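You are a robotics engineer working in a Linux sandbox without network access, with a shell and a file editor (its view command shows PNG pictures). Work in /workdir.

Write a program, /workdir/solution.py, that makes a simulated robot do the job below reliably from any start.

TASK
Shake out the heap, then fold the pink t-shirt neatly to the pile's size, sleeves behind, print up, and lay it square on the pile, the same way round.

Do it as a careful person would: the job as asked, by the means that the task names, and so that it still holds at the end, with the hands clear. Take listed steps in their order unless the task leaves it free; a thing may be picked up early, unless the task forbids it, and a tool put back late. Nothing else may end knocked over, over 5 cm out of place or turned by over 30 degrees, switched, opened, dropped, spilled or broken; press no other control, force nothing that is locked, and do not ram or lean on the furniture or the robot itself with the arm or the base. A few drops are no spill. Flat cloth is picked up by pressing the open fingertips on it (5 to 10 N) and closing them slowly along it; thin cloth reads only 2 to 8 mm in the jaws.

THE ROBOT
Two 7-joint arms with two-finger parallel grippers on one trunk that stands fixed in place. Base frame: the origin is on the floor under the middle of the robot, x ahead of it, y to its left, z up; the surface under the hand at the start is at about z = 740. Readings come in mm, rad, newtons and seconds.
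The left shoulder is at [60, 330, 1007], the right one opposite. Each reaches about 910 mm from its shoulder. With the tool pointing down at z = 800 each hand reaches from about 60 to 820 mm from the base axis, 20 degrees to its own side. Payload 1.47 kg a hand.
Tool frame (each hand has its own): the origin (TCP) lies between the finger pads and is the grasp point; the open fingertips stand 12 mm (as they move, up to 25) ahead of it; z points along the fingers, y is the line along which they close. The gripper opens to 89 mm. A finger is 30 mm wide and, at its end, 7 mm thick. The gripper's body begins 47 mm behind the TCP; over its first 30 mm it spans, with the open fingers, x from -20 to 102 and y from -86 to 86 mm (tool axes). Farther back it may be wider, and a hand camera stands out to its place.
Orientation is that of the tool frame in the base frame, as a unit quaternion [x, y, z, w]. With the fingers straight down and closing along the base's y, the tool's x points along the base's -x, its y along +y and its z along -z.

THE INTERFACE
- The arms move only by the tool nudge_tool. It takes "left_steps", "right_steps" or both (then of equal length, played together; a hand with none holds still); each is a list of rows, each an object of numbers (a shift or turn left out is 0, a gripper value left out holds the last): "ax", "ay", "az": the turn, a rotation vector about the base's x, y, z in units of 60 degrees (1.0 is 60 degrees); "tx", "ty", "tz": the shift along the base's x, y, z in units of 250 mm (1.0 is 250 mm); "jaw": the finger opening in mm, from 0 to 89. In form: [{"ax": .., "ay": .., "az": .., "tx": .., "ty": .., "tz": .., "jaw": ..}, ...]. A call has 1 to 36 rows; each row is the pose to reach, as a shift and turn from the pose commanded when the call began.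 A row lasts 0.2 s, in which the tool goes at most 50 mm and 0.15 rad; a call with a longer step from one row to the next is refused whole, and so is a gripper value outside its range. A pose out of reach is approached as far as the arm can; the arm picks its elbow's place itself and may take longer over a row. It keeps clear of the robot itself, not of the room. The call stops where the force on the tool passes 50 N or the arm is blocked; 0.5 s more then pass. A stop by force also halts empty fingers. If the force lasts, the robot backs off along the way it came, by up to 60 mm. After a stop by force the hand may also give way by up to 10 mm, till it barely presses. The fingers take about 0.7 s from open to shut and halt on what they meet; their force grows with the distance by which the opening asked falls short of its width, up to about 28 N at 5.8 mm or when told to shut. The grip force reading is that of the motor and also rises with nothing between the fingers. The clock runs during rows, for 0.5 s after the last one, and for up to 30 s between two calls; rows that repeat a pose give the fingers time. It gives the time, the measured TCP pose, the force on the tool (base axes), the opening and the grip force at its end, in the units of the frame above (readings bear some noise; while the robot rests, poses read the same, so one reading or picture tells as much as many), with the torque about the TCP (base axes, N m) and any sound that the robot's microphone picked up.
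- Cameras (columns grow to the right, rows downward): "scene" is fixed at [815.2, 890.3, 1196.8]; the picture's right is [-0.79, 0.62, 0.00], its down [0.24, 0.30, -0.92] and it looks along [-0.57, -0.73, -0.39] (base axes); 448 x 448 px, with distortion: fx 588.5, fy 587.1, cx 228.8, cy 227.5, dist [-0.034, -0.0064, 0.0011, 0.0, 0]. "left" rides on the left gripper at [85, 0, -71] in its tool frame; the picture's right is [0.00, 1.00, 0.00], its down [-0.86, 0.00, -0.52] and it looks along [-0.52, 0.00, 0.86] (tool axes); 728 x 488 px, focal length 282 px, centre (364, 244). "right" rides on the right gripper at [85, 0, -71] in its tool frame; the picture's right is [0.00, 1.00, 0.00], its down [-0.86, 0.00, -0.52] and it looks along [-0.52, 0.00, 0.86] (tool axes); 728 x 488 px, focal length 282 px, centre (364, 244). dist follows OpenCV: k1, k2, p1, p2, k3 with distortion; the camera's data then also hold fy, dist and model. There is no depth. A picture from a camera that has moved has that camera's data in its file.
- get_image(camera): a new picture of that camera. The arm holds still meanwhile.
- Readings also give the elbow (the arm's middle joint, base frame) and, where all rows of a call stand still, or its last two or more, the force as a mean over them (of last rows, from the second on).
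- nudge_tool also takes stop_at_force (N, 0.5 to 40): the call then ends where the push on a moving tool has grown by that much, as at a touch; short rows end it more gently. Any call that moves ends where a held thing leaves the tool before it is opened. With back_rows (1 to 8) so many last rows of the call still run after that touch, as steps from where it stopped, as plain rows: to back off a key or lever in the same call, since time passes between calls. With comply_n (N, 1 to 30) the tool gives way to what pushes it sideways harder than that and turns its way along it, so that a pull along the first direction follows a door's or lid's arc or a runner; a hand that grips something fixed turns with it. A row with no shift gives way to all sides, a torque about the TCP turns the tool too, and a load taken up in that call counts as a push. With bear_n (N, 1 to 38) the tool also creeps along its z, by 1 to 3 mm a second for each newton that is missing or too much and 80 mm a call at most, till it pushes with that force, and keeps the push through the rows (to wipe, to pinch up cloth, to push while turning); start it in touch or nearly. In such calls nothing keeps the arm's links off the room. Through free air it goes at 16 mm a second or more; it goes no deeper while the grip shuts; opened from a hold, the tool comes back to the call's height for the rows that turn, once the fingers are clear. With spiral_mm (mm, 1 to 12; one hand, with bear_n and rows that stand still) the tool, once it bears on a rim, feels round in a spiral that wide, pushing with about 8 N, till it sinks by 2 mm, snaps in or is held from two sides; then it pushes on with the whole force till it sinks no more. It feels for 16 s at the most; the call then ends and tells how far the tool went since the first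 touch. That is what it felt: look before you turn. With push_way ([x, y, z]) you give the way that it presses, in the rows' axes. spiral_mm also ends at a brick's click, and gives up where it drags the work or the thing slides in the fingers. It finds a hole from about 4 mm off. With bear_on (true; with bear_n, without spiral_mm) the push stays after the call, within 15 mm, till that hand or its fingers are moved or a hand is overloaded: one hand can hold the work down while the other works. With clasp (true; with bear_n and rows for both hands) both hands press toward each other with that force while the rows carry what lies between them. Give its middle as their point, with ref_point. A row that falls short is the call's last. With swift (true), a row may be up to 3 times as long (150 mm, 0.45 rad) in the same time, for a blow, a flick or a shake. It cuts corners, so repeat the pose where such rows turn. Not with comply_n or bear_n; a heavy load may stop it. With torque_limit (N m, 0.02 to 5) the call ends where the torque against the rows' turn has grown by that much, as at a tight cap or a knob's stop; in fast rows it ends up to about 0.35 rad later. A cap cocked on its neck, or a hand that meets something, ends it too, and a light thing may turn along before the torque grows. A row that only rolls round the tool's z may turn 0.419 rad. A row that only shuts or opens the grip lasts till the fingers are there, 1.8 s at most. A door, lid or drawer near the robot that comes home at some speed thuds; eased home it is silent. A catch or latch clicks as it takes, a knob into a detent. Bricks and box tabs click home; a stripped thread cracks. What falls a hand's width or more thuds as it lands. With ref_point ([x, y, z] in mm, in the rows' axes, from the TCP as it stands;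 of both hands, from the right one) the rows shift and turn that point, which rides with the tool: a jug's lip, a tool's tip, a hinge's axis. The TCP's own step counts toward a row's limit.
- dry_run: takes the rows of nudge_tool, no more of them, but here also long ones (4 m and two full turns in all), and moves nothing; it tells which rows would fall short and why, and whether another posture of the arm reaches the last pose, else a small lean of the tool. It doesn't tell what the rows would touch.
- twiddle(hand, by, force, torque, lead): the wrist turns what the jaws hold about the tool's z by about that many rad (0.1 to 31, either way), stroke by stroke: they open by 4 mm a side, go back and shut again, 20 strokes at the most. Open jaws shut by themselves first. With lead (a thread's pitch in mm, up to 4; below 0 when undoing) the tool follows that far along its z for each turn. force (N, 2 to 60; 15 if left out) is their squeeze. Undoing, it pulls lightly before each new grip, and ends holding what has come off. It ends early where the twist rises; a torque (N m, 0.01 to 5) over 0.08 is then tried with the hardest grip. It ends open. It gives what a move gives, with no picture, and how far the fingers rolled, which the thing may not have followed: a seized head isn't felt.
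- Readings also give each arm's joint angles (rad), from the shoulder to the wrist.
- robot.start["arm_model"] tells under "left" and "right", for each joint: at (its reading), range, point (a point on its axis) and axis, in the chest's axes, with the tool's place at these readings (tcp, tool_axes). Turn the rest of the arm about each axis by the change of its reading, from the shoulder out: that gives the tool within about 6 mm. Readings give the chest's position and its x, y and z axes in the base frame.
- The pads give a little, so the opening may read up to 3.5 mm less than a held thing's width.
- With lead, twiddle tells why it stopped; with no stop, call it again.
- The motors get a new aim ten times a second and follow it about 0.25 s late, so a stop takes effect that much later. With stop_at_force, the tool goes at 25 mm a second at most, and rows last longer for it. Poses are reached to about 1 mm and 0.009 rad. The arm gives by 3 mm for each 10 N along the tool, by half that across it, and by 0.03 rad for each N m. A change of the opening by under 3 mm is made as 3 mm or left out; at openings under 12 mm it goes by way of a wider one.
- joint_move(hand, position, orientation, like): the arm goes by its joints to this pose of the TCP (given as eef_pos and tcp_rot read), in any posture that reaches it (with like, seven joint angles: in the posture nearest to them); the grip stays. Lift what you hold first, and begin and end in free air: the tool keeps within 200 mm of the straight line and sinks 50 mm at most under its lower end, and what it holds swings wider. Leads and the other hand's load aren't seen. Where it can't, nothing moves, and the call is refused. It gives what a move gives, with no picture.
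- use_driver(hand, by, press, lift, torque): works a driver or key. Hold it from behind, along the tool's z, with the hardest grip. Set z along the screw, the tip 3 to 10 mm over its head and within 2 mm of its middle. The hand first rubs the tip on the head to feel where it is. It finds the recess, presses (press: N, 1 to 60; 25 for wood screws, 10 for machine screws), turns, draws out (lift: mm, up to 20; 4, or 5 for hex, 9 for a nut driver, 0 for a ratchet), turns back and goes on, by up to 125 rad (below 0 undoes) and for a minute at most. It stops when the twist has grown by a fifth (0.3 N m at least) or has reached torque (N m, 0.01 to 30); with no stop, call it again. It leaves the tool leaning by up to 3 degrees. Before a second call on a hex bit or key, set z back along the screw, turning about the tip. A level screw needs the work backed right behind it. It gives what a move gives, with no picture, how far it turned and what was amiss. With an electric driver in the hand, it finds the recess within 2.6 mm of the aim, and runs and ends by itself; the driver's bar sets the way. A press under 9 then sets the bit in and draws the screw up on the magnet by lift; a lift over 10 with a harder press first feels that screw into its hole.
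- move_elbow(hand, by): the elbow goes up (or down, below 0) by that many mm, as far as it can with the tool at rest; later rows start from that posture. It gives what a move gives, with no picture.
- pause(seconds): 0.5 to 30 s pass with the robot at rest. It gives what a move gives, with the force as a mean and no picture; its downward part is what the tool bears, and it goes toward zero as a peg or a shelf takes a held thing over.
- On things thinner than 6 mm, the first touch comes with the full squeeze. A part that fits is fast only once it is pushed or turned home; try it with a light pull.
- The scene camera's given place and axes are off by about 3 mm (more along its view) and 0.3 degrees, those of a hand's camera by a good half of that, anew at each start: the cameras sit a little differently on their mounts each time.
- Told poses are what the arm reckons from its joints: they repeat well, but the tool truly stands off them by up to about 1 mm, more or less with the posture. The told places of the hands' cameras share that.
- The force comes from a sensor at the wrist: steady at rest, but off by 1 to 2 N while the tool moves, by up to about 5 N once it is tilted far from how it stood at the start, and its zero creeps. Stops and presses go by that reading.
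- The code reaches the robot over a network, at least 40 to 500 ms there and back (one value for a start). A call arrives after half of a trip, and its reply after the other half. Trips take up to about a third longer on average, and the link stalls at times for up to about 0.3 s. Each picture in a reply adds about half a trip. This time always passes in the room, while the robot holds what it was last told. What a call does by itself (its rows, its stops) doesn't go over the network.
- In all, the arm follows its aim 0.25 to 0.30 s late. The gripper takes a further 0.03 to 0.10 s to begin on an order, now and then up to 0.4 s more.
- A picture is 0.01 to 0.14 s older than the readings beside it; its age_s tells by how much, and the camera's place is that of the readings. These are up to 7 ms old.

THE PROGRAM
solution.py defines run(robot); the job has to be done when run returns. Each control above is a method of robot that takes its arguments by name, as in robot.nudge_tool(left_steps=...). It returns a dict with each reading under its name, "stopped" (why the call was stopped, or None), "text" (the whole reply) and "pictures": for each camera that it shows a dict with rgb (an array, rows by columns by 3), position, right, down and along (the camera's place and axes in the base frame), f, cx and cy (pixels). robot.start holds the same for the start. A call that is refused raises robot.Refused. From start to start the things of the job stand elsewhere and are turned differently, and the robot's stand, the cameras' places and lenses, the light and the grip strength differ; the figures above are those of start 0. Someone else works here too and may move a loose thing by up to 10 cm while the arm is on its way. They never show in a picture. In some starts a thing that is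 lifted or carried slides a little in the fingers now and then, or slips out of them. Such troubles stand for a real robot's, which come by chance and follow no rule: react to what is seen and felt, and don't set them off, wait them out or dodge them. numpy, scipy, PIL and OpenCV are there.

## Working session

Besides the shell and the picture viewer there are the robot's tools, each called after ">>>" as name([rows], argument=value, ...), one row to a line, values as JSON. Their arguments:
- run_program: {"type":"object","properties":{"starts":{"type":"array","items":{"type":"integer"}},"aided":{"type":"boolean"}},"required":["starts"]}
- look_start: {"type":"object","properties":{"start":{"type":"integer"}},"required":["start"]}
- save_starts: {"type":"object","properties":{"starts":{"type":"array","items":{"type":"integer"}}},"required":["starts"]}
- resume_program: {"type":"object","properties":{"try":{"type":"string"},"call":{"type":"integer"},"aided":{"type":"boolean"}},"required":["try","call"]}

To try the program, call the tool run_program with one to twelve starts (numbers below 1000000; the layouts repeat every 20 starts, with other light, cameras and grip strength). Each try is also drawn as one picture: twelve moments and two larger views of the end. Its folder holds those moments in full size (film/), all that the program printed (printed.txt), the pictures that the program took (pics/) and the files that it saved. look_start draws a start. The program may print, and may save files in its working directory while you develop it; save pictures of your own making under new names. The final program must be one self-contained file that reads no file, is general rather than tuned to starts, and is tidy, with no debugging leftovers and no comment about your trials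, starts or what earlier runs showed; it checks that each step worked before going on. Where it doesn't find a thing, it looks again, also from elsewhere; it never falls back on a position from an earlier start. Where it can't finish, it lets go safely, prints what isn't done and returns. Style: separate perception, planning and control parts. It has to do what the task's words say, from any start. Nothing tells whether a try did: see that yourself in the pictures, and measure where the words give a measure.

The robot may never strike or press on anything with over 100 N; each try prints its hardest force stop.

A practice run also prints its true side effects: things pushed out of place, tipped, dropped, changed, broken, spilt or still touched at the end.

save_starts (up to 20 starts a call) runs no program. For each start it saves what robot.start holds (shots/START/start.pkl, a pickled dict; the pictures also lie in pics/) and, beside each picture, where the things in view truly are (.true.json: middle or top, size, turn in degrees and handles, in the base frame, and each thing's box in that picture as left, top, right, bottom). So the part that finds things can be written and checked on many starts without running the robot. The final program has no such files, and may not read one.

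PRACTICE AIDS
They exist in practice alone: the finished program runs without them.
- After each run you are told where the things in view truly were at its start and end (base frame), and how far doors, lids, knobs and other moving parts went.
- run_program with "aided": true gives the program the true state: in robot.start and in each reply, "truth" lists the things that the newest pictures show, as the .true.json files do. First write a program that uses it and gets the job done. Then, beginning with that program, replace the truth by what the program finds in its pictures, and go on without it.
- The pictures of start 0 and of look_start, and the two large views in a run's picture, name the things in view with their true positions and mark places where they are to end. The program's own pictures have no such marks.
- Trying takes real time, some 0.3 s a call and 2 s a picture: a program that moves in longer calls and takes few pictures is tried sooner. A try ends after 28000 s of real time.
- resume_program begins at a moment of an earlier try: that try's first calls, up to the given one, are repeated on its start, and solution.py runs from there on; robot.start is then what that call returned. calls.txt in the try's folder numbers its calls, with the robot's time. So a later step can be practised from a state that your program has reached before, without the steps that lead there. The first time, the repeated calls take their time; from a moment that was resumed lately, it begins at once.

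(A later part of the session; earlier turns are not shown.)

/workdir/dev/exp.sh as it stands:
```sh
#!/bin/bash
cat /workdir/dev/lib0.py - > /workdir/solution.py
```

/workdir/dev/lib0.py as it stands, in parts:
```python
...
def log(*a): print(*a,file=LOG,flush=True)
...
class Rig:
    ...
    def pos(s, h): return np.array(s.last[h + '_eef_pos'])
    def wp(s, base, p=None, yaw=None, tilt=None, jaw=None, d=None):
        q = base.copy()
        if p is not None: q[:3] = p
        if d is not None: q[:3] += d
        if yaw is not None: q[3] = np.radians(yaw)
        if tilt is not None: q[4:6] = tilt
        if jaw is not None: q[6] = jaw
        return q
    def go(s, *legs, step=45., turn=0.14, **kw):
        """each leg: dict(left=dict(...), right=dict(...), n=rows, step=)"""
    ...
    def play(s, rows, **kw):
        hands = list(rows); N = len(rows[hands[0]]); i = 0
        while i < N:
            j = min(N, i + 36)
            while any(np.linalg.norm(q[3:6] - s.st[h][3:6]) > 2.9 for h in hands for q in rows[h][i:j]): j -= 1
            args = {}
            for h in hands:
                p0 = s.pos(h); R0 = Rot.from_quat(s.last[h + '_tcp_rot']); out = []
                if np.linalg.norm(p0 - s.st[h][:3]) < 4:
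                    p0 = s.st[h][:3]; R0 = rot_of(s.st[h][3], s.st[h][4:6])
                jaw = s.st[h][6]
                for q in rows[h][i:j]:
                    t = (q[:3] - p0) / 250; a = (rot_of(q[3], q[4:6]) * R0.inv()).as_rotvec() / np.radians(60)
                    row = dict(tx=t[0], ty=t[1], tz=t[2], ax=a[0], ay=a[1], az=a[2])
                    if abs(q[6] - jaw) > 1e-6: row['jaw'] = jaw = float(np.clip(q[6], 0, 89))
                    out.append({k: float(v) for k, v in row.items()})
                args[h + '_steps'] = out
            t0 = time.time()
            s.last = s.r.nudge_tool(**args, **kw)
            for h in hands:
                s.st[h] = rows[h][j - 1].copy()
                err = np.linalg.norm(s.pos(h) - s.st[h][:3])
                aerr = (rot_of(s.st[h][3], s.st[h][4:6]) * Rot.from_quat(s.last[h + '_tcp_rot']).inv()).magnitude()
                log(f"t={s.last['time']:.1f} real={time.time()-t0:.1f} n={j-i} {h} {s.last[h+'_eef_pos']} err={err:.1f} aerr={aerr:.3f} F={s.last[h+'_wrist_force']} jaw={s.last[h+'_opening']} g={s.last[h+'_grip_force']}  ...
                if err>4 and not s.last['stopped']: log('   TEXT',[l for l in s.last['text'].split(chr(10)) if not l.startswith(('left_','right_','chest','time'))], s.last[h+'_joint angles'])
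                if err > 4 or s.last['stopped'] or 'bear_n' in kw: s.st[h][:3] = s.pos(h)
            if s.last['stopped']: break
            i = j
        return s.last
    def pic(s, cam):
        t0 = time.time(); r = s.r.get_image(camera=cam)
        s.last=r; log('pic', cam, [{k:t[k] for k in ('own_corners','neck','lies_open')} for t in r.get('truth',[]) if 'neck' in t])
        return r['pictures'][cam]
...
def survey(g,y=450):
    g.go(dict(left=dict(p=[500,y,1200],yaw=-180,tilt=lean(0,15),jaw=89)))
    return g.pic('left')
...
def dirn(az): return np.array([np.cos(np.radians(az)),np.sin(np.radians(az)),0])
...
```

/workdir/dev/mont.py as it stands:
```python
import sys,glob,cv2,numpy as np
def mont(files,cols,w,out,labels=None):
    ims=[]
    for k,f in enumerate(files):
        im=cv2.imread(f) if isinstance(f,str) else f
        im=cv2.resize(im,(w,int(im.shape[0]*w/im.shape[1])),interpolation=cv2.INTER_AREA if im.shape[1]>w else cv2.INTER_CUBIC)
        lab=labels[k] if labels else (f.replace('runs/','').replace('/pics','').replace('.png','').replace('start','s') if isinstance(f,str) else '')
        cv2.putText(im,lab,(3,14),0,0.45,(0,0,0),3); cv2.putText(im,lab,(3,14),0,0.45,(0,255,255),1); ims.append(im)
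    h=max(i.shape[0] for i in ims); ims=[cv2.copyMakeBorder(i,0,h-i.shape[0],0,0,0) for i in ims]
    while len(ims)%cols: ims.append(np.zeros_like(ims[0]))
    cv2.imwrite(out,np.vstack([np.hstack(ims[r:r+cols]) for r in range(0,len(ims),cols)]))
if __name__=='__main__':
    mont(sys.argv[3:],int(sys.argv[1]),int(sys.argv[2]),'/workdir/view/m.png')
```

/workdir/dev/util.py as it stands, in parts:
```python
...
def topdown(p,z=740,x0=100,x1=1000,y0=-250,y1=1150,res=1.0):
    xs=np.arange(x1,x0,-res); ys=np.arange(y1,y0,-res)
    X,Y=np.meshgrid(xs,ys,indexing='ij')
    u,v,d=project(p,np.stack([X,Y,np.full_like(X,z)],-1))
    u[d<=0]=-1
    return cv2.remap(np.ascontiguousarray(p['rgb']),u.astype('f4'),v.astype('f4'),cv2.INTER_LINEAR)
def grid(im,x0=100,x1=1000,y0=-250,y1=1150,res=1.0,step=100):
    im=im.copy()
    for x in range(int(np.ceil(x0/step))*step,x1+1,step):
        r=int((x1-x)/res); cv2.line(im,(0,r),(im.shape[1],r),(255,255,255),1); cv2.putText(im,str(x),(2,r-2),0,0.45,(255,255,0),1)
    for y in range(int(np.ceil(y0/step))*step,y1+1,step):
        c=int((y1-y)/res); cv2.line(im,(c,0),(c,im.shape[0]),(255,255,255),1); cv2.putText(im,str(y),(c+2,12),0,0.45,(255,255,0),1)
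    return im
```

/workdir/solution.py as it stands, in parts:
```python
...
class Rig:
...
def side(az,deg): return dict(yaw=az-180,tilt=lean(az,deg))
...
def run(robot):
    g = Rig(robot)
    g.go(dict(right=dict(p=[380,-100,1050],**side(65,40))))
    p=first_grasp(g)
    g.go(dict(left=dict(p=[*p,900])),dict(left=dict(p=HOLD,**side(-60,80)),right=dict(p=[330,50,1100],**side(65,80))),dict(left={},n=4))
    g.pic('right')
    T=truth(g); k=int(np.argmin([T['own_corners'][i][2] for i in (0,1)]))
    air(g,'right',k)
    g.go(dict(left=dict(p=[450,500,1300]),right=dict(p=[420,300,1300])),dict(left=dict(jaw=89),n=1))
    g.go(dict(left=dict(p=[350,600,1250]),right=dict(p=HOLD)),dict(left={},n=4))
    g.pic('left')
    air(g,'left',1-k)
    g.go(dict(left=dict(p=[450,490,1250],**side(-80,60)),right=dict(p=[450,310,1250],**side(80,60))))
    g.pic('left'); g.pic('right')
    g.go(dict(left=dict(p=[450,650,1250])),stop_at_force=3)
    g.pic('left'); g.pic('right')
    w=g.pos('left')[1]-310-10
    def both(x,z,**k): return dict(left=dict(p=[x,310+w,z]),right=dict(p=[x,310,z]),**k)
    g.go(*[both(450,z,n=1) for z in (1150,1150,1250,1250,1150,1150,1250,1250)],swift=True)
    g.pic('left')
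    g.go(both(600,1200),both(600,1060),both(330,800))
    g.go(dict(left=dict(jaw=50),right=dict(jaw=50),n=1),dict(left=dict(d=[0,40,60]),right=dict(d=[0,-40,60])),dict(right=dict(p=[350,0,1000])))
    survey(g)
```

```bash
cd /workdir; sed -i "s/s.last=r; log('pic'/s.last={**s.last,**r}; log('pic'/" dev/lib0.py solution.py
cat > dev/mock.py <<'E'
"""Kinematic stand-in for the robot: checks row limits and rough reach; replays pictures."""
import sys,pickle,json,runpy,os,numpy as np
from scipy.spatial.transform import Rotation as Rot
SH={'left':np.array([60,330,1007.]),'right':np.array([60,-330,1007.])}
def reach(h,p,R):
    z=R.apply([0,0,1]); d=p-247*z-SH[h]; a=d@z; r=np.linalg.norm(d-a*z)
    return np.hypot(a,r-76)
class Mock:
    class Refused(Exception): pass
    def __init__(s,n=0):
        s.start=pickle.load(open(f'/workdir/shots/{n}/start.pkl','rb'))
        s.start['truth']=json.load(open(f'/workdir/shots/{n}/pics/000_right.true.json'))['things']
        s.p={h:np.array(s.start[h+'_eef_pos']) for h in SH}; s.R={h:Rot.from_quat(s.start[h+'_tcp_rot']) for h in SH}; s.j={h:89 for h in SH}; s.t=0
    def read(s):
        r=dict(stopped=None,text='',time=s.t,truth=s.start['truth'])
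        for h in SH: r.update({h+'_eef_pos':list(s.p[h].round(1)),h+'_tcp_rot':list(s.R[h].as_quat()),h+'_wrist_force':[0,0,0],h+'_opening':max(s.j[h],4),h+'_grip_force':0,h+'_joint angles':[0]*7,h+'_elbow':[0,0,0]})
        return r
    def nudge_tool(s,left_steps=None,right_steps=None,swift=False,**k):
        for h,rows in (('left',left_steps),('right',right_steps)):
            if not rows: continue
            assert len(rows)<=36
            p0,R0=s.p[h],s.R[h]; worst=0
            for r in rows:
                p=p0+250*np.array([r.get(k,0) for k in ('tx','ty','tz')]); R=Rot.from_rotvec(np.radians(60)*np.array([r.get(k,0) for k in ('ax','ay','az')]))*R0
                m=3 if swift else 1
                assert np.linalg.norm(p-s.p[h])<=50*m and (R*s.R[h].inv()).magnitude()<=0.15*m,(np.linalg.norm(p-s.p[h]),(R*s.R[h].inv()).magnitude())
                s.p[h],s.R[h]=p,R; s.j[h]=r.get('jaw',s.j[h])
                if reach(h,p,R)>max(645,worst): worst=reach(h,p,R); wp=p
            if worst: print('REACH',h,wp.round(),round(worst))
        s.t+=0.2*len(left_steps or right_steps)+0.7
        return s.read()
    def pause(s,seconds): s.t+=seconds; return s.read()
    def get_image(s,camera): return dict(pictures={camera:s.start['pictures'][camera]},truth=s.start['truth'],text='')
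if __name__=='__main__':
    os.makedirs('/tmp/mock',exist_ok=True); os.chdir('/tmp/mock')
    m=Mock(int(sys.argv[1]) if len(sys.argv)>1 else 0); runpy.run_path('/workdir/solution.py')['run'](m); print('ok',m.t)
E
python3 dev/mock.py
```

```text
REACH left [ 450.  650. 1250.] 691
REACH left [ 450.  640. 1250.] 684
REACH left [ 600.  640. 1200.] 735
REACH right [ 600.  310. 1200.] 664
ok 54.699999999999996
```

```bash
cd /workdir; python3 - <<'E'
s=open('solution.py').read()
s=s.replace("p=[450,490,1250],**side(-80,60)","p=[400,460,1200],**side(-50,45)").replace("p=[450,310,1250],**side(80,60)","p=[400,290,1200],**side(70,60)").replace("p=[450,650,1250]","p=[400,620,1200]").replace("-310-10","-290-10").replace("310+w","290+w").replace("[x,310,z]","[x,290,z]")
s=s.replace("both(450,z,n=1) for z in (1150,1150,1250,1250,1150,1150,1250,1250)","both(400,z,n=1) for z in (1110,1110,1200,1200,1110,1110,1200,1200)").replace("both(600,1200),both(600,1060)","both(540,1130),both(580,1000)")
open('solution.py','w').write(s)
E
python3 dev/mock.py
```

```text
ok 53.7
```

>>> run_program(starts=[0,3,1,6], aided=true)

```text
start 0: the program ran to its end; ended at 71 s after 37 calls; force stops 0; side effects: none; picture: runs/006_start0/film.png
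truly, at the start (base frame, mm): pink t-shirt middle [530.0, 390.0, 765.0], its own corners (two of the hem, then the upper outer ends) [[517.0, 361.0, 741.0], [546.0, 286.0, 741.0], [504.0, 313.0, 745.0], [540.0, 450.0, 748.0]], the middle of its top edge [452.0, 316.0, 742.0], 25% lying open; folded pink t-shirt middle [501.0, 77.0, 770.0], turned -98.0 degrees; folded pink t-shirt middle [506.0, 81.0, 750.0], turned -101.0 degrees
truly, at the end (base frame, mm): pink t-shirt middle [489.0, 371.0, 750.0], its own corners (two of the hem, then the upper outer ends) [[290.0, 473.0, 742.0], [301.0, 288.0, 744.0], [611.0, 330.0, 772.0], [559.0, 482.0, 741.0]], the middle of its top edge [639.0, 337.0, 742.0], 64% lying open; folded pink t-shirt middle [501.0, 77.0, 770.0], turned -98.0 degrees; folded pink t-shirt middle [506.0, 81.0, 750.0], turned -101.0 degrees

start 3: the program ran to its end; ended at 66 s after 36 calls; force stops 0; side effects: none; picture: runs/006_start3/film.png
truly, at the start (base frame, mm): pink t-shirt middle [516.0, 376.0, 763.0], its own corners (two of the hem, then the upper outer ends) [[427.0, 393.0, 742.0], [468.0, 311.0, 755.0], [533.0, 274.0, 750.0], [524.0, 483.0, 741.0]], the middle of its top edge [601.0, 303.0, 753.0], 24% lying open; folded pink t-shirt middle [509.0, 62.0, 770.0], turned -84.0 degrees; folded pink t-shirt middle [515.0, 70.0, 750.0], turned -87.0 degrees
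truly, at the end (base frame, mm): pink t-shirt middle [376.0, 514.0, 754.0], its own corners (two of the hem, then the upper outer ends) [[324.0, 302.0, 742.0], [289.0, 548.0, 747.0], [442.0, 590.0, 741.0], [500.0, 442.0, 747.0]], the middle of its top edge [445.0, 562.0, 753.0], 41% lying open; folded pink t-shirt middle [509.0, 62.0, 770.0], turned -84.0 degrees; folded pink t-shirt middle [515.0, 70.0, 750.0], turned -87.0 degrees

start 1: the program crashed; ended at 51 s after 31 calls; force stops 0; side effects: tee is still touched; picture: runs/006_start1/film.png
truly, at the start (base frame, mm): pink t-shirt middle [517.0, 373.0, 765.0], its own corners (two of the hem, then the upper outer ends) [[538.0, 396.0, 741.0], [536.0, 476.0, 741.0], [567.0, 437.0, 745.0], [488.0, 319.0, 748.0]], the middle of its top edge [615.0, 417.0, 742.0], 25% lying open; folded pink t-shirt middle [455.0, 70.0, 770.0], turned -81.0 degrees; folded pink t-shirt middle [459.0, 79.0, 750.0], turned -84.0 degrees
truly, at the end (base frame, mm): pink t-shirt middle [409.0, 456.0, 1218.0], its own corners (two of the hem, then the upper outer ends) [[400.0, 592.0, 1184.0], [421.0, 324.0, 1253.0], [410.0, 294.0, 1257.0], [400.0, 596.0, 1089.0]], the middle of its top edge [445.0, 429.0, 1160.0], 27% lying open
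Traceback (most recent call last):
  File "solution.py", line 146, in run
    g.go(*[both(400,z,n=1) for z in (1110,1110,1200,1200,1110,1110,1200,1200)],swift=True)
    ~~~~^^^^^^^^^^^^^^^^^^^^^^^^^^^^^^^^^^^^^^^^^^^^^^^^^^^^^^^^^^^^^^^^^^^^^^^^^^^^^^^^^^
  File "solution.py", line 47, in go
    return s.play(rows, **kw)
           ~~~~~~^^^^^^^^^^^^
  File "solution.py", line 66, in play
    s.last = s.r.nudge_tool(**args, **kw)
             ~~~~~~~~~~~~~~^^^^^^^^^^^^^^
Refused: row 1 steps farther than a row can; nothing moved

start 6: the program ran to its end; ended at 65 s after 36 calls; force stops 2, the hardest at 50 N; side effects: none; picture: runs/006_start6/film.png
truly, at the start (base frame, mm): pink t-shirt middle [525.0, 390.0, 763.0], its own corners (two of the hem, then the upper outer ends) [[579.0, 463.0, 742.0], [487.0, 461.0, 755.0], [426.0, 419.0, 750.0], [618.0, 336.0, 741.0]], the middle of its top edge [423.0, 345.0, 753.0], 24% lying open; folded pink t-shirt middle [496.0, 95.0, 770.0], turned -107.0 degrees; folded pink t-shirt middle [500.0, 97.0, 750.0], turned -110.0 degrees
truly, at the end (base frame, mm): pink t-shirt middle [402.0, 421.0, 765.0], its own corners (two of the hem, then the upper outer ends) [[376.0, 511.0, 743.0], [383.0, 415.0, 742.0], [362.0, 471.0, 742.0], [516.0, 442.0, 741.0]], the middle of its top edge [342.0, 353.0, 745.0], 25% lying open; folded pink t-shirt middle [496.0, 95.0, 770.0], turned -107.0 degrees; folded pink t-shirt middle [500.0, 97.0, 750.0], turned -110.0 degrees
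```

```bash
cd /workdir; ls runs/006_start1/pics | grep png | tr '\n' ' '; cut -c1-250 runs/006_start1/log.txt
```

```text
000_left.png 000_right.png 000_scene.png 005_left.png 012_right.png 014_right.png 016_right.png 019_right.png 022_left.png 025_left.png 027_left.png 029_left.png 032_left.png 033_right.png 036_left.png 037_right.png t=3.8 real=4.3 n=16 right [380.2, -100.3, 1050.2] err=0.4 aerr=0.005 F=[0.1, 0.2, 0.3] jaw=88.7 g=0.1 stop=None
t=8.7 real=4.7 n=21 left [493.8, 452.7, 1184.8] err=0.4 aerr=0.004 F=[0.1, -0.5, 0.3] jaw=88.7 g=0.0 stop=None
t=9.7 real=2.8 n=2 left [499.9, 450.2, 1199.7] err=0.4 aerr=0.002 F=[-0.1, -0.4, 0.0] jaw=88.7 g=0.1 stop=None
pic left [{'own_corners': [[538.0, 396.0, 741.0], [536.0, 476.0, 741.0], [567.0, 437.0, 745.0], [488.0, 319.0, 748.0]], 'neck': [615.0, 417.0, 742.0], 'lies_open': 0.25}]
t=12.9 real=5.3 n=12 left [475.0, 254.2, 775.3] err=0.9 aerr=0.005 F=[-0.1, -0.2, 0.2] jaw=44.8 g=0.0 stop=None
t=14.4 real=7.7 n=1 left [475.7, 254.7, 763.8] err=18.8 aerr=0.005 F=[0.1, -0.4, 1.6] jaw=44.8 g=0.2 stop=stopped in row 1 (left hand): the force on the tool changed 
t=16.7 real=14.4 n=2 left [475.4, 255.1, 764.8] err=1.1 aerr=0.000 F=[-1.8, 0.0, 6.6] jaw=2.3 g=27.5 stop=None
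t=22.9 real=50.9 n=28 left [429.6, 329.8, 1378.4] err=1.7 aerr=0.003 F=[-0.3, 0.2, -0.4] jaw=2.3 g=27.9 stop=None
t=22.9 real=50.9 n=28 right [330.1, 50.4, 1100.6] err=0.7 aerr=0.003 F=[0.0, -0.1, 0.7] jaw=88.7 g=0.0 stop=None
pic right [{'own_corners': [[399.0, 326.0, 1173.0], [510.0, 347.0, 1022.0], [507.0, 307.0, 1017.0], [452.0, 312.0, 1355.0]], 'neck': [449.0, 256.0, 1205.0], 'lies_open': 0.13}]
t=24.3 real=7.8 n=3 right [413.1, 138.6, 1083.2] err=1.2 aerr=0.005 F=[0.0, 0.1, 0.9] jaw=88.7 g=0.1 stop=None
pic right [{'own_corners': [[398.0, 328.0, 1173.0], [509.0, 347.0, 1022.0], [504.0, 308.0, 1017.0], [452.0, 312.0, 1355.0]], 'neck': [449.0, 257.0, 1205.0], 'lies_open': 0.12}]
t=25.7 real=8.7 n=3 right [463.1, 247.2, 1032.5] err=0.8 aerr=0.003 F=[-0.1, -0.5, 1.1] jaw=88.7 g=0.0 stop=None
pic right [{'own_corners': [[398.0, 329.0, 1173.0], [508.0, 346.0, 1022.0], [503.0, 308.0, 1017.0], [452.0, 312.0, 1355.0]], 'neck': [448.0, 257.0, 1205.0], 'lies_open': 0.13}]
t=29.3 real=25.3 n=6 right [509.7, 348.9, 1030.1] err=0.5 aerr=0.004 F=[-0.3, -0.1, 0.6] jaw=3.2 g=27.9 stop=None
pic right [{'own_corners': [[405.0, 323.0, 1172.0], [522.0, 377.0, 1025.0], [509.0, 345.0, 1024.0], [452.0, 312.0, 1355.0]], 'neck': [448.0, 262.0, 1203.0], 'lies_open': 0.13}]
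t=32.3 real=28.4 n=8 left [450.0, 499.5, 1298.7] err=1.4 aerr=0.004 F=[-0.9, 0.3, 0.3] jaw=88.7 g=0.0 stop=None
t=32.3 real=28.4 n=8 right [420.0, 300.0, 1300.3] err=0.3 aerr=0.005 F=[-0.4, 0.1, 0.2] jaw=3.2 g=27.6 stop=None
t=34.0 real=12.9 n=8 left [425.4, 524.5, 1286.3] err=112.7 aerr=0.004 F=[-0.5, 0.0, 0.2] jaw=88.7 g=0.0 stop=None
   TEXT ['right hand out of reach, approached as far as the arm can: row 1 (row 1: the arm is stretched; short by 13.0 mm and 0.0 rad)', "left joints allow a turn about the tool's z of: [1.222, -4.712]", "right joints allow a turn about the tool's z 
t=34.0 real=12.9 n=8 right [420.4, 302.4, 1308.2] err=77.5 aerr=0.004 F=[-0.3, 0.0, -0.1] jaw=3.2 g=27.7 stop=None
   TEXT ['right hand out of reach, approached as far as the arm can: row 1 (row 1: the arm is stretched; short by 13.0 mm and 0.0 rad)', "left joints allow a turn about the tool's z of: [1.222, -4.712]", "right joints allow a turn about the tool's z 
pic left [{'own_corners': [[431.0, 380.0, 1060.0], [433.0, 328.0, 1303.0], [419.0, 299.0, 1302.0], [457.0, 369.0, 969.0]], 'neck': [451.0, 262.0, 1168.0], 'lies_open': 0.12}]
t=35.8 real=11.8 n=5 left [315.6, 579.2, 1119.4] err=0.7 aerr=0.006 F=[-0.6, 0.3, 0.2] jaw=88.7 g=0.0 stop=None
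pic left [{'own_corners': [[430.0, 382.0, 1060.0], [432.0, 328.0, 1303.0], [419.0, 299.0, 1302.0], [456.0, 370.0, 969.0]], 'neck': [446.0, 263.0, 1168.0], 'lies_open': 0.12}]
t=37.2 real=8.7 n=3 left [374.7, 477.2, 1069.5] err=0.6 aerr=0.004 F=[-0.9, -0.1, 0.0] jaw=88.7 g=0.1 stop=None
pic left [{'own_corners': [[434.0, 383.0, 1060.0], [433.0, 328.0, 1303.0], [420.0, 299.0, 1302.0], [463.0, 370.0, 969.0]], 'neck': [441.0, 263.0, 1167.0], 'lies_open': 0.12}]
t=40.8 real=27.6 n=6 left [435.1, 379.8, 1068.1] err=0.7 aerr=0.003 F=[-0.7, 0.3, 0.2] jaw=5.6 g=17.8 stop=None
pic left [{'own_corners': [[434.0, 383.0, 1059.0], [433.0, 328.0, 1303.0], [419.0, 299.0, 1302.0], [456.0, 356.0, 969.0]], 'neck': [445.0, 258.0, 1170.0], 'lies_open': 0.11}]
t=42.1 real=13.9 n=5 left [413.8, 427.8, 1146.8] err=63.7 aerr=0.251 F=[-0.5, 0.3, 0.0] jaw=5.6 g=17.2 stop=None
   TEXT ['right hand out of reach, approached as far as the arm can: row 3 (row 3: the arm is stretched; short by 21.0 mm and 0.07 rad)', "left joints allow a turn about the tool's z of: [2.793, -4.887]", "right joints allow a turn about the tool's z
t=42.1 real=13.9 n=5 right [412.1, 297.2, 1263.5] err=65.0 aerr=0.218 F=[-0.4, -0.1, 0.1] jaw=3.2 g=28.0 stop=None
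   TEXT ['right hand out of reach, approached as far as the arm can: row 3 (row 3: the arm is stretched; short by 21.0 mm and 0.07 rad)', "left joints allow a turn about the tool's z of: [2.793, -4.887]", "right joints allow a turn about the tool's z
pic left [{'own_corners': [[410.0, 433.0, 1141.0], [422.0, 323.0, 1254.0], [411.0, 293.0, 1258.0], [415.0, 446.0, 1048.0]], 'neck': [447.0, 305.0, 1119.0], 'lies_open': 0.17}]
pic right [{'own_corners': [[410.0, 433.0, 1141.0], [422.0, 323.0, 1254.0], [411.0, 293.0, 1258.0], [416.0, 444.0, 1047.0]], 'neck': [445.0, 304.0, 1119.0], 'lies_open': 0.17}]
t=50.1 real=64.1 n=5 left [403.0, 586.6, 1190.5] err=34.9 aerr=0.256 F=[-0.4, -2.5, 0.8] jaw=5.6 g=17.6 stop=stopped in row 5 (left hand): the force on the tool changed 
pic left [{'own_corners': [[400.0, 592.0, 1184.0], [421.0, 324.0, 1253.0], [410.0, 294.0, 1257.0], [400.0, 596.0, 1089.0]], 'neck': [445.0, 429.0, 1159.0], 'lies_open': 0.27}]
pic right [{'own_corners': [[400.0, 592.0, 1184.0], [421.0, 324.0, 1253.0], [410.0, 294.0, 1257.0], [401.0, 597.0, 1089.0]], 'neck': [447.0, 429.0, 1160.0], 'lies_open': 0.27}]
```

```bash
cd /workdir; python3 dev/mont.py 4 400 $(ls runs/006_start0/pics/*.png | grep -v 000_ | tail -n +2) runs/006_start0/film/{09,10}*; grep -E "pic|stop=st" runs/006_start0/log.txt | tail -8 | cut -c1-220; grep -B1 -A1 "stop=st" runs/006_start6/log.txt | cut -c1-200
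```

```text
pic left [{'own_corners': [[385.0, 315.0, 1166.0], [435.0, 339.0, 1372.0], [466.0, 411.0, 1106.0], [516.0, 304.0, 958.0]], 'neck': [478.0, 359.0, 1022.0], 'lies_open': 0.13}]
pic left [{'own_corners': [[401.0, 459.0, 1190.0], [403.0, 297.0, 1189.0], [479.0, 340.0, 914.0], [452.0, 460.0, 885.0]], 'neck': [422.0, 325.0, 837.0], 'lies_open': 0.15}]
pic right [{'own_corners': [[401.0, 459.0, 1190.0], [403.0, 297.0, 1189.0], [473.0, 375.0, 920.0], [410.0, 461.0, 887.0]], 'neck': [445.0, 336.0, 836.0], 'lies_open': 0.14}]
t=55.7 real=15.1 n=4 left [400.3, 492.7, 1196.7] err=127.3 aerr=0.001 F=[-0.1, -3.4, -0.8] jaw=2.3 g=28.2 stop=stopped in row 2 (left hand): the force on the tool changed 
pic left [{'own_corners': [[401.0, 492.0, 1189.0], [403.0, 299.0, 1189.0], [473.0, 350.0, 915.0], [389.0, 488.0, 887.0]], 'neck': [430.0, 339.0, 840.0], 'lies_open': 0.14}]
pic right [{'own_corners': [[401.0, 492.0, 1189.0], [403.0, 298.0, 1189.0], [471.0, 344.0, 914.0], [394.0, 497.0, 887.0]], 'neck': [431.0, 338.0, 840.0], 'lies_open': 0.14}]
pic left [{'own_corners': [[400.0, 482.0, 1193.0], [403.0, 299.0, 1188.0], [469.0, 347.0, 911.0], [392.0, 486.0, 889.0]], 'neck': [433.0, 341.0, 838.0], 'lies_open': 0.14}]
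pic left [{'own_corners': [[290.0, 473.0, 742.0], [301.0, 288.0, 744.0], [611.0, 330.0, 772.0], [559.0, 482.0, 741.0]], 'neck': [639.0, 337.0, 742.0], 'lies_open': 0.64}]
t=13.2 real=5.2 n=13 left [544.2, 502.8, 775.4] err=0.5 aerr=0.004 F=[0.1, 0.0, 0.7] jaw=44.8 g=0.2 stop=None
t=14.7 real=7.9 n=1 left [544.2, 503.0, 766.8] err=21.8 aerr=0.003 F=[-0.2, 0.2, 1.3] jaw=44.8 g=0.2 stop=stopped in row 1 (left hand): the force on the tool changed 
t=17.3 real=22.0 n=2 left [545.7, 502.5, 767.4] err=1.7 aerr=0.009 F=[1.0, -0.4, 6.0] jaw=4.1 g=27.9 stop=None
--
pic left [{'own_corners': [[590.0, 455.0, 748.0], [541.0, 491.0, 748.0], [444.0, 574.0, 741.0], [558.0, 502.0, 741.0]], 'neck': [464.0, 506.0, 741.0], 'lies_open': 0.21}]
t=39.4 real=6.6 n=3 left [509.6, 594.3, 780.7] err=55.7 aerr=0.005 F=[0.2, -0.7, 2.3] jaw=88.8 g=0.2 stop=stopped in row 3 (left hand): the force on the tool passed i
pic left [{'own_corners': [[590.0, 452.0, 747.0], [543.0, 490.0, 748.0], [444.0, 574.0, 741.0], [558.0, 502.0, 741.0]], 'neck': [464.0, 506.0, 741.0], 'lies_open': 0.21}]
t=41.4 real=13.8 n=8 left [560.5, 514.2, 773.0] err=74.1 aerr=0.086 F=[0.5, 0.0, 0.4] jaw=88.8 g=0.0 stop=stopped in row 7 (left hand): the force on the tool passed i
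pic left [{'own_corners': [[654.0, 421.0, 746.0], [587.0, 443.0, 745.0], [453.0, 563.0, 741.0], [596.0, 461.0, 741.0]], 'neck': [474.0, 466.0, 741.0], 'lies_open': 0.25}]
```

View /workdir/view/m.png

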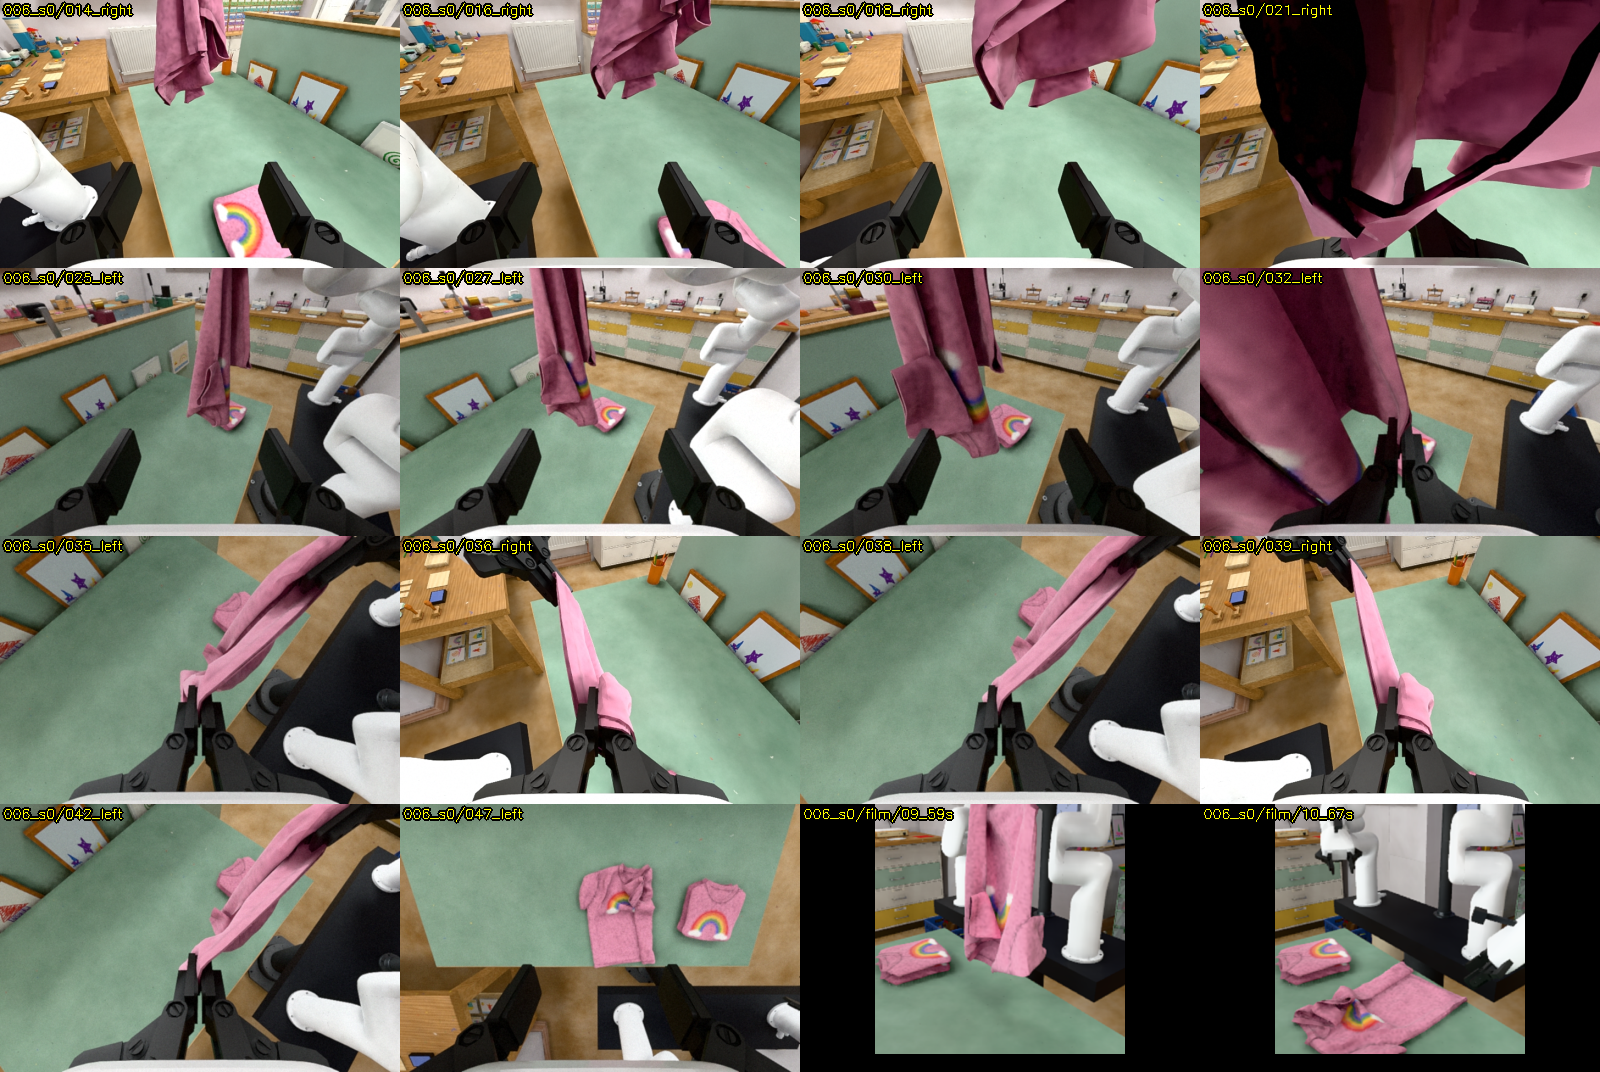

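```bash
cd /workdir; cat >> dev/util.py <<'E'
def load(f):
    p=json.load(open(f.replace('.png','.json'))); p['rgb']=cv2.imread(f)[:,:,::-1].copy()
    for k in ('position','right','down','along'): p[k]=np.array(p[k])
    return p
E
python3 - <<'E'
import sys,glob; sys.path.insert(0,'dev')
from util import *
kw=dict(x0=250,x1=750,y0=-50,y1=700,res=0.9)
ims=[grid(topdown(load(sorted(glob.glob(f'runs/006_start{s}/pics/*left.png'))[-1]),745,**kw),**kw) for s in (0,3)]
cv2.imwrite('view/m.png',np.hstack(ims)[:,:,::-1])
E
grep -h TEXT runs/006_start*/log.txt | sed 's/"left joints.*"\]//' | cut -c1-260
```

```text
   TEXT ['right hand out of reach, approached as far as the arm can: row 1 (row 1: the arm is stretched; short by 13.0 mm and 0.0 rad)',  [-0.442, 0.031, -0.686, 1.634, 1.319, 2.142, -1.794]
   TEXT ['right hand out of reach, approached as far as the arm can: row 1 (row 1: the arm is stretched; short by 13.0 mm and 0.0 rad)',  [0.716, 0.853, 1.606, 0.557, 1.604, -0.824, -2.834]
   TEXT ['right hand out of reach, approached as far as the arm can: row 3 (row 3: the arm is stretched; short by 21.0 mm and 0.07 rad)',  [-0.4, -0.438, -0.368, 2.211, 0.859, 1.538, -1.789]
   TEXT ['right hand out of reach, approached as far as the arm can: row 3 (row 3: the arm is stretched; short by 21.0 mm and 0.07 rad)',  [0.737, 0.902, 1.684, 0.518, 1.604, -0.956, -2.929]
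   TEXT [ [-0.115, -0.515, -0.393, 1.915, 1.203, 1.557, -1.428]
```

View /workdir/view/m.png

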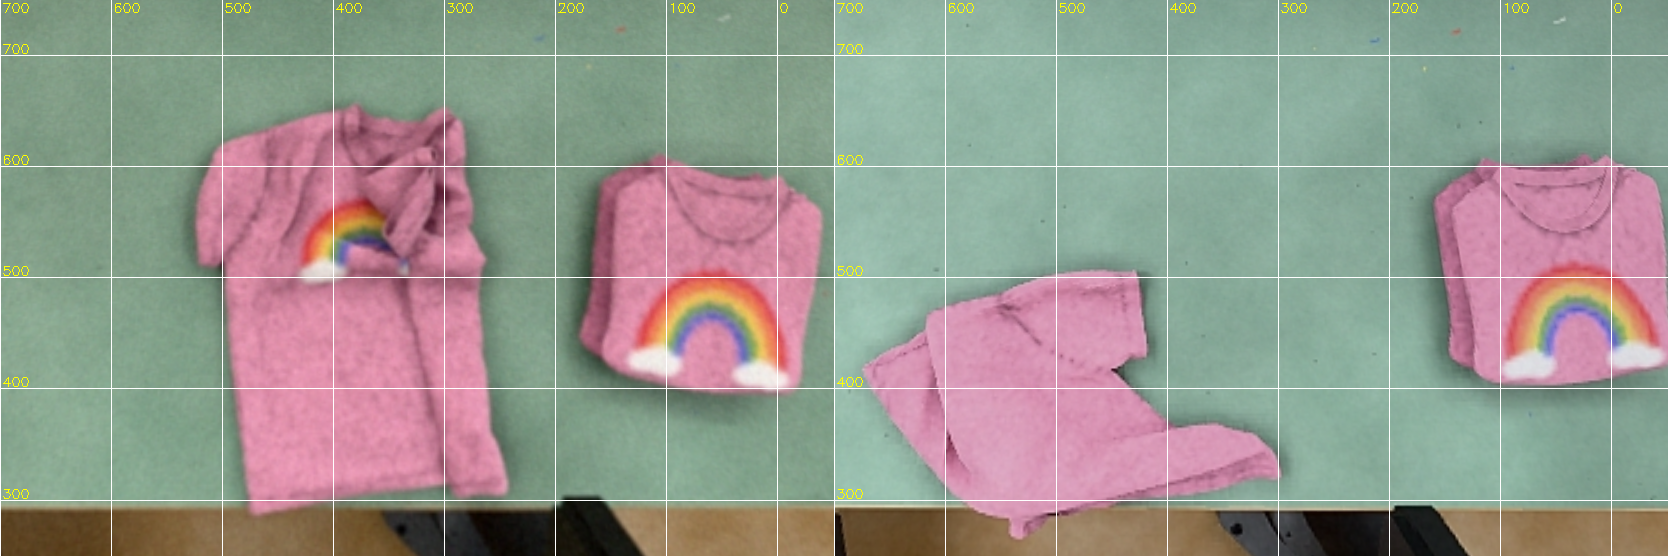

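```bash
cd /workdir; cat > dev/kin.py <<'E'
import numpy as np,pickle
from scipy.spatial.transform import Rotation as Rot
def rodr(a,t):
    K=np.array([[0,-a[2],a[1]],[a[2],0,-a[0]],[-a[1],a[0],0]]); return np.eye(3)+np.sin(t)*K+(1-np.cos(t))*K@K
class Kin:
    def __init__(s,m):
        s.q0=np.array(m['at']); s.rng=np.array(m['range']); s.P=np.array(m['point'])+[0,0,1007]; s.A=np.array(m['axis']); s.A/=np.linalg.norm(s.A,axis=1)[:,None]
        s.tcp=np.array(m['tcp'])+[0,0,1007]; s.R0=Rot.from_matrix(np.array(m['tool_axes']).T).as_matrix()
    def fk(s,q):
        R=np.eye(3); t=np.zeros(3); Ps=[];As=[]
        for i in range(7):
            Ps.append(R@s.P[i]+t); As.append(R@s.A[i]); Ri=rodr(s.A[i],q[i]-s.q0[i]); t=t+R@(s.P[i]-Ri@s.P[i]); R=R@Ri
        p=R@s.tcp+t; Ps=np.array(Ps); As=np.array(As)
        return p,R@s.R0,np.vstack([np.cross(As,p-Ps).T/300,As.T]),Ps
    def ik(s,q,p,R,it=25):
        q=q.copy()
        for _ in range(it):
            pp,RR,J,_=s.fk(q); e=np.r_[(p-pp)/300,Rot.from_matrix(R@RR.T).as_rotvec()]
            if np.linalg.norm(e)<1e-3: break
            free=np.ones(7)
            for _ in range(2):
                Jw=J*free; dq=Jw.T@np.linalg.solve(Jw@Jw.T+1e-3*np.eye(6),e)
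                free[(q+dq<s.rng[:,0])|(q+dq>s.rng[:,1])]=0
            q=np.clip(q+dq*min(1,0.2/np.abs(dq).max()),s.rng[:,0],s.rng[:,1])
        return q,np.linalg.norm(e[:3])*300,np.linalg.norm(e[3:])
E
python3 - <<'E'
s=open('dev/mock.py').read()
s=s.replace("SH={","sys.path.insert(0,'/workdir/dev'); from kin import Kin\nSH={",1)
s=s.replace("s.t=0\n","s.t=0\n        s.k={h:Kin(s.start['arm_model'][h]) for h in SH}; s.q={h:s.k[h].q0.copy() for h in SH}\n",1)
s=s.replace("                if reach(h,p,R)>max(645,worst): worst=reach(h,p,R); wp=p\n","                s.q[h],e,a=s.k[h].ik(s.q[h],p,R.as_matrix())\n                if e+300*a>max(3,worst): worst=e+300*a; wp=p\n")
s=s.replace("            if worst: print('REACH',h,wp.round(),round(worst))","            if worst: print('REACH',h,wp.round(),round(worst))\n            if os.environ.get('V'): print(h,p.round(),s.q[h].round(2))")
s=s.replace("h+'_joint angles':[0]*7","h+'_joint angles':list(s.q[h].round(3))")
open('dev/mock.py','w').write(s)
E
V=1 python3 dev/mock.py 1 | head -24
python3 - <<'E'
import sys; sys.path.insert(0,'/workdir/dev')
from kin import *
s=pickle.load(open('/workdir/shots/1/start.pkl','rb')); k=Kin(s['arm_model']['right'])
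for q4 in (0,.2,.3,.4,.5,.557,.7,.9):
    q=np.array([0.716, 0.853, 1.606, q4, 1.604, -0.824, -2.834]); p,R,J,P=k.fk(q); print(q4,p.round(),np.linalg.norm(P[5]-P[0]).round(1))
E
```

```text
right [ 380. -100. 1050.] [ 0.34 -0.69  0.1   2.62  0.73  0.78 -1.13]
left [ 494.  452. 1185.] [-0.81 -0.25  0.4   1.72  0.19  1.43 -0.14]
left [ 500.  450. 1200.] [-0.77 -0.23  0.38  1.67  0.19  1.45 -0.39]
left [485. 250. 775.] [-0.7   0.36  0.86  2.37 -0.5   0.59  1.76]
left [485. 250. 745.] [-0.62  0.45  0.75  2.36 -0.62  0.53  1.85]
left [485. 250. 745.] [-0.62  0.45  0.75  2.36 -0.62  0.53  1.85]
left [ 430.  330. 1380.] [-0.42 -0.46 -0.21  1.89  1.32  1.69 -1.46]
right [ 330.   50. 1100.] [ 0.63 -0.6   0.29  2.61  2.4   0.43 -2.33]
right [441. 188. 801.] [ 0.81  0.65  0.04  2.11  2.81  1.03 -3.04]
right [492. 296. 751.] [ 0.88  1.04  0.04  1.52  2.84  0.82 -3.01]
REACH right [539. 399. 749.] 9
right [539. 399. 749.] [ 1.15  1.67 -0.69  0.45  3.05  0.38 -2.36]
left [ 450.  500. 1300.] [-0.51 -0.01 -0.52  1.64  1.34  2.05 -1.74]
right [ 420.  300. 1300.] [ 1.68  0.31 -0.67  1.44  1.3   0.14 -1.13]
left [ 350.  600. 1250.] [-0.74  0.23 -0.7   1.51  1.31  2.43 -1.96]
right [ 430.  330. 1380.] [ 1.59  0.52 -0.83  1.05  1.04  0.4  -0.67]
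left [421. 675. 801.] [-0.86  1.12 -0.51  1.34  1.26  2.11 -2.68]
left [481. 571. 751.] [-0.64  1.06 -0.45  1.62  1.35  1.9  -2.78]
left [538. 473. 749.] [-0.46  0.96 -0.37  1.81  1.48  1.74 -2.79]
left [ 400.  460. 1200.] [-0.22 -0.48 -0.46  1.99  0.58  1.54 -1.51]
right [ 400.  290. 1200.] [ 1.83  0.29 -0.87  1.61  0.91  0.41 -0.8 ]
left [ 400.  620. 1200.] [-0.26  0.09 -0.92  1.46  0.81  1.94 -1.88]
left [ 400.  610. 1200.] [-0.19  0.04 -0.94  1.51  0.78  1.9  -1.86]
right [ 400.  290. 1200.] [ 1.78  0.27 -0.82  1.61  0.88  0.4  -0.78]
0 [ 606.  133. 1323.] 636.0
0.2 [ 547.  203. 1329.] 645.6
0.3 [ 514.  235. 1327.] 648.0
0.4 [ 479.  264. 1322.] 648.8
0.5 [ 441.  289. 1314.] 648.0
0.557 [ 419.  303. 1309.] 646.8
0.7 [ 363.  331. 1291.] 641.6
0.9 [ 282.  358. 1256.] 628.8
```

```bash
cd /workdir; python3 - <<'E'
s=open('dev/lib0.py').read()
s=s.replace("""g={s.last[h+'_grip_force']} stop""","""g={s.last[h+'_grip_force']} q={s.last[h+'_joint angles']} stop""")
s=s.replace("if not l.startswith(('left_','right_','chest','time'))], s.last[h+'_joint angles'])","if not l.startswith(('left_','right_','chest','time')) and 'joints allow' not in l])")
s+='''
def tcp_for(xy,az,pitch,h=0):
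    """TCP such that the lower fingertip edge is h above the table at xy"""
    a=np.radians(pitch); d=dirn(az)
    z=d*np.sin(a)+[0,0,-np.cos(a)]; up=d*np.cos(a)+[0,0,np.sin(a)]
    return np.array([xy[0],xy[1],740.+h])-24*z+13*up*min(1,pitch/10)
def pose(xy,az,pitch,h=0,**k): return dict(p=tcp_for(xy,az,pitch,h),**side(az,pitch),**k)
def pinch(g,spec,jaw=40,force=6):
    g.go({h:pose(*v,h=90,jaw=jaw) for h,v in spec.items()},{h:pose(*v,h=14) for h,v in spec.items()})
    for h,v in spec.items(): g.go({h:pose(*v,h=-15)},stop_at_force=4)
    for h,v in spec.items(): g.go({h:dict(jaw=0),'n':2},bear_n=force,push_way=[0,0,-1])
'''
open('dev/lib0.py','w').write(s)
E
dev/exp.sh <<'E'
def run(robot):
    g = Rig(robot)
    pinch(g,{'left':((612,492),0,10),'right':((632,296),47,48)})
    c=np.array([450,430.]); u=dirn(75)[:2]; f=dirn(-15)[:2]; w=[190]
    def both(s,h,**k): return dict(left=pose(c+f*s+u*w[0]/2,-15,20,h),right=pose(c+f*s-u*w[0]/2,55,50,h),**k)
    g.go(both(100,120),both(0,410))
    g.pic('scene')
    g.go(dict(left=dict(d=[*(u*130),0])),stop_at_force=2.5)
    w[0]=np.linalg.norm(g.pos('left')[:2]-g.pos('right')[:2])+10; log('w',w)
    g.go(dict(left=dict(d=[*(-u*8),0]),n=1))
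    L=g.st['left'][:3].copy(); R=g.st['right'][:3].copy()
    def rel(s,z,**k): d=np.r_[f*s,z]; return dict(left=dict(p=L+d),right=dict(p=R+d),**k)
    g.go(*[rel(0,z,n=1) for z in (-80,-80,0,0,-80,-80,0,0)],swift=True); g.pic('scene')
    g.go(rel(-120,0),rel(-120,0,n=2),rel(20,0,n=1),rel(130,-20,n=1),rel(130,-90,n=1),rel(40,-200,n=1),rel(-40,-320,n=1),rel(-90,-380,n=1),rel(-110,-400,n=1),swift=True)
    g.pic('scene')
    g.go(dict(left=dict(jaw=40),right=dict(jaw=40),n=1))
    g.go(dict(left=dict(d=[0,0,80]),right=dict(d=[0,-30,80])),dict(right=dict(p=[350,0,1000],**side(50,25))))
    survey(g)
E
V=1 python3 dev/mock.py | grep -E "REACH|ok|Err"; tail -2 runs/006_start0/calls.txt
```

```text
ok 27.400000000000002
36 70.4 s nudge_tool
37 70.5 s get_image
```

>>> resume_program(try="006_start0", call=36, aided=true)

```text
start 0: the program ran to its end; ended at 112 s after 17 calls; force stops 0; side effects: none; picture: runs/007_start0/film.png
truly, at the start (base frame, mm): pink t-shirt middle [530.0, 390.0, 765.0], its own corners (two of the hem, then the upper outer ends) [[517.0, 361.0, 741.0], [546.0, 286.0, 741.0], [504.0, 313.0, 745.0], [540.0, 450.0, 748.0]], the middle of its top edge [452.0, 316.0, 742.0], 25% lying open; folded pink t-shirt middle [501.0, 77.0, 770.0], turned -98.0 degrees; folded pink t-shirt middle [506.0, 81.0, 750.0], turned -101.0 degrees
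truly, at the end (base frame, mm): pink t-shirt middle [459.0, 440.0, 747.0], its own corners (two of the hem, then the upper outer ends) [[626.0, 535.0, 741.0], [520.0, 304.0, 742.0], [377.0, 361.0, 741.0], [403.0, 622.0, 760.0]], the middle of its top edge [329.0, 410.0, 761.0], 66% lying open; folded pink t-shirt middle [501.0, 77.0, 770.0], turned -98.0 degrees; folded pink t-shirt middle [506.0, 81.0, 750.0], turned -101.0 degrees
```

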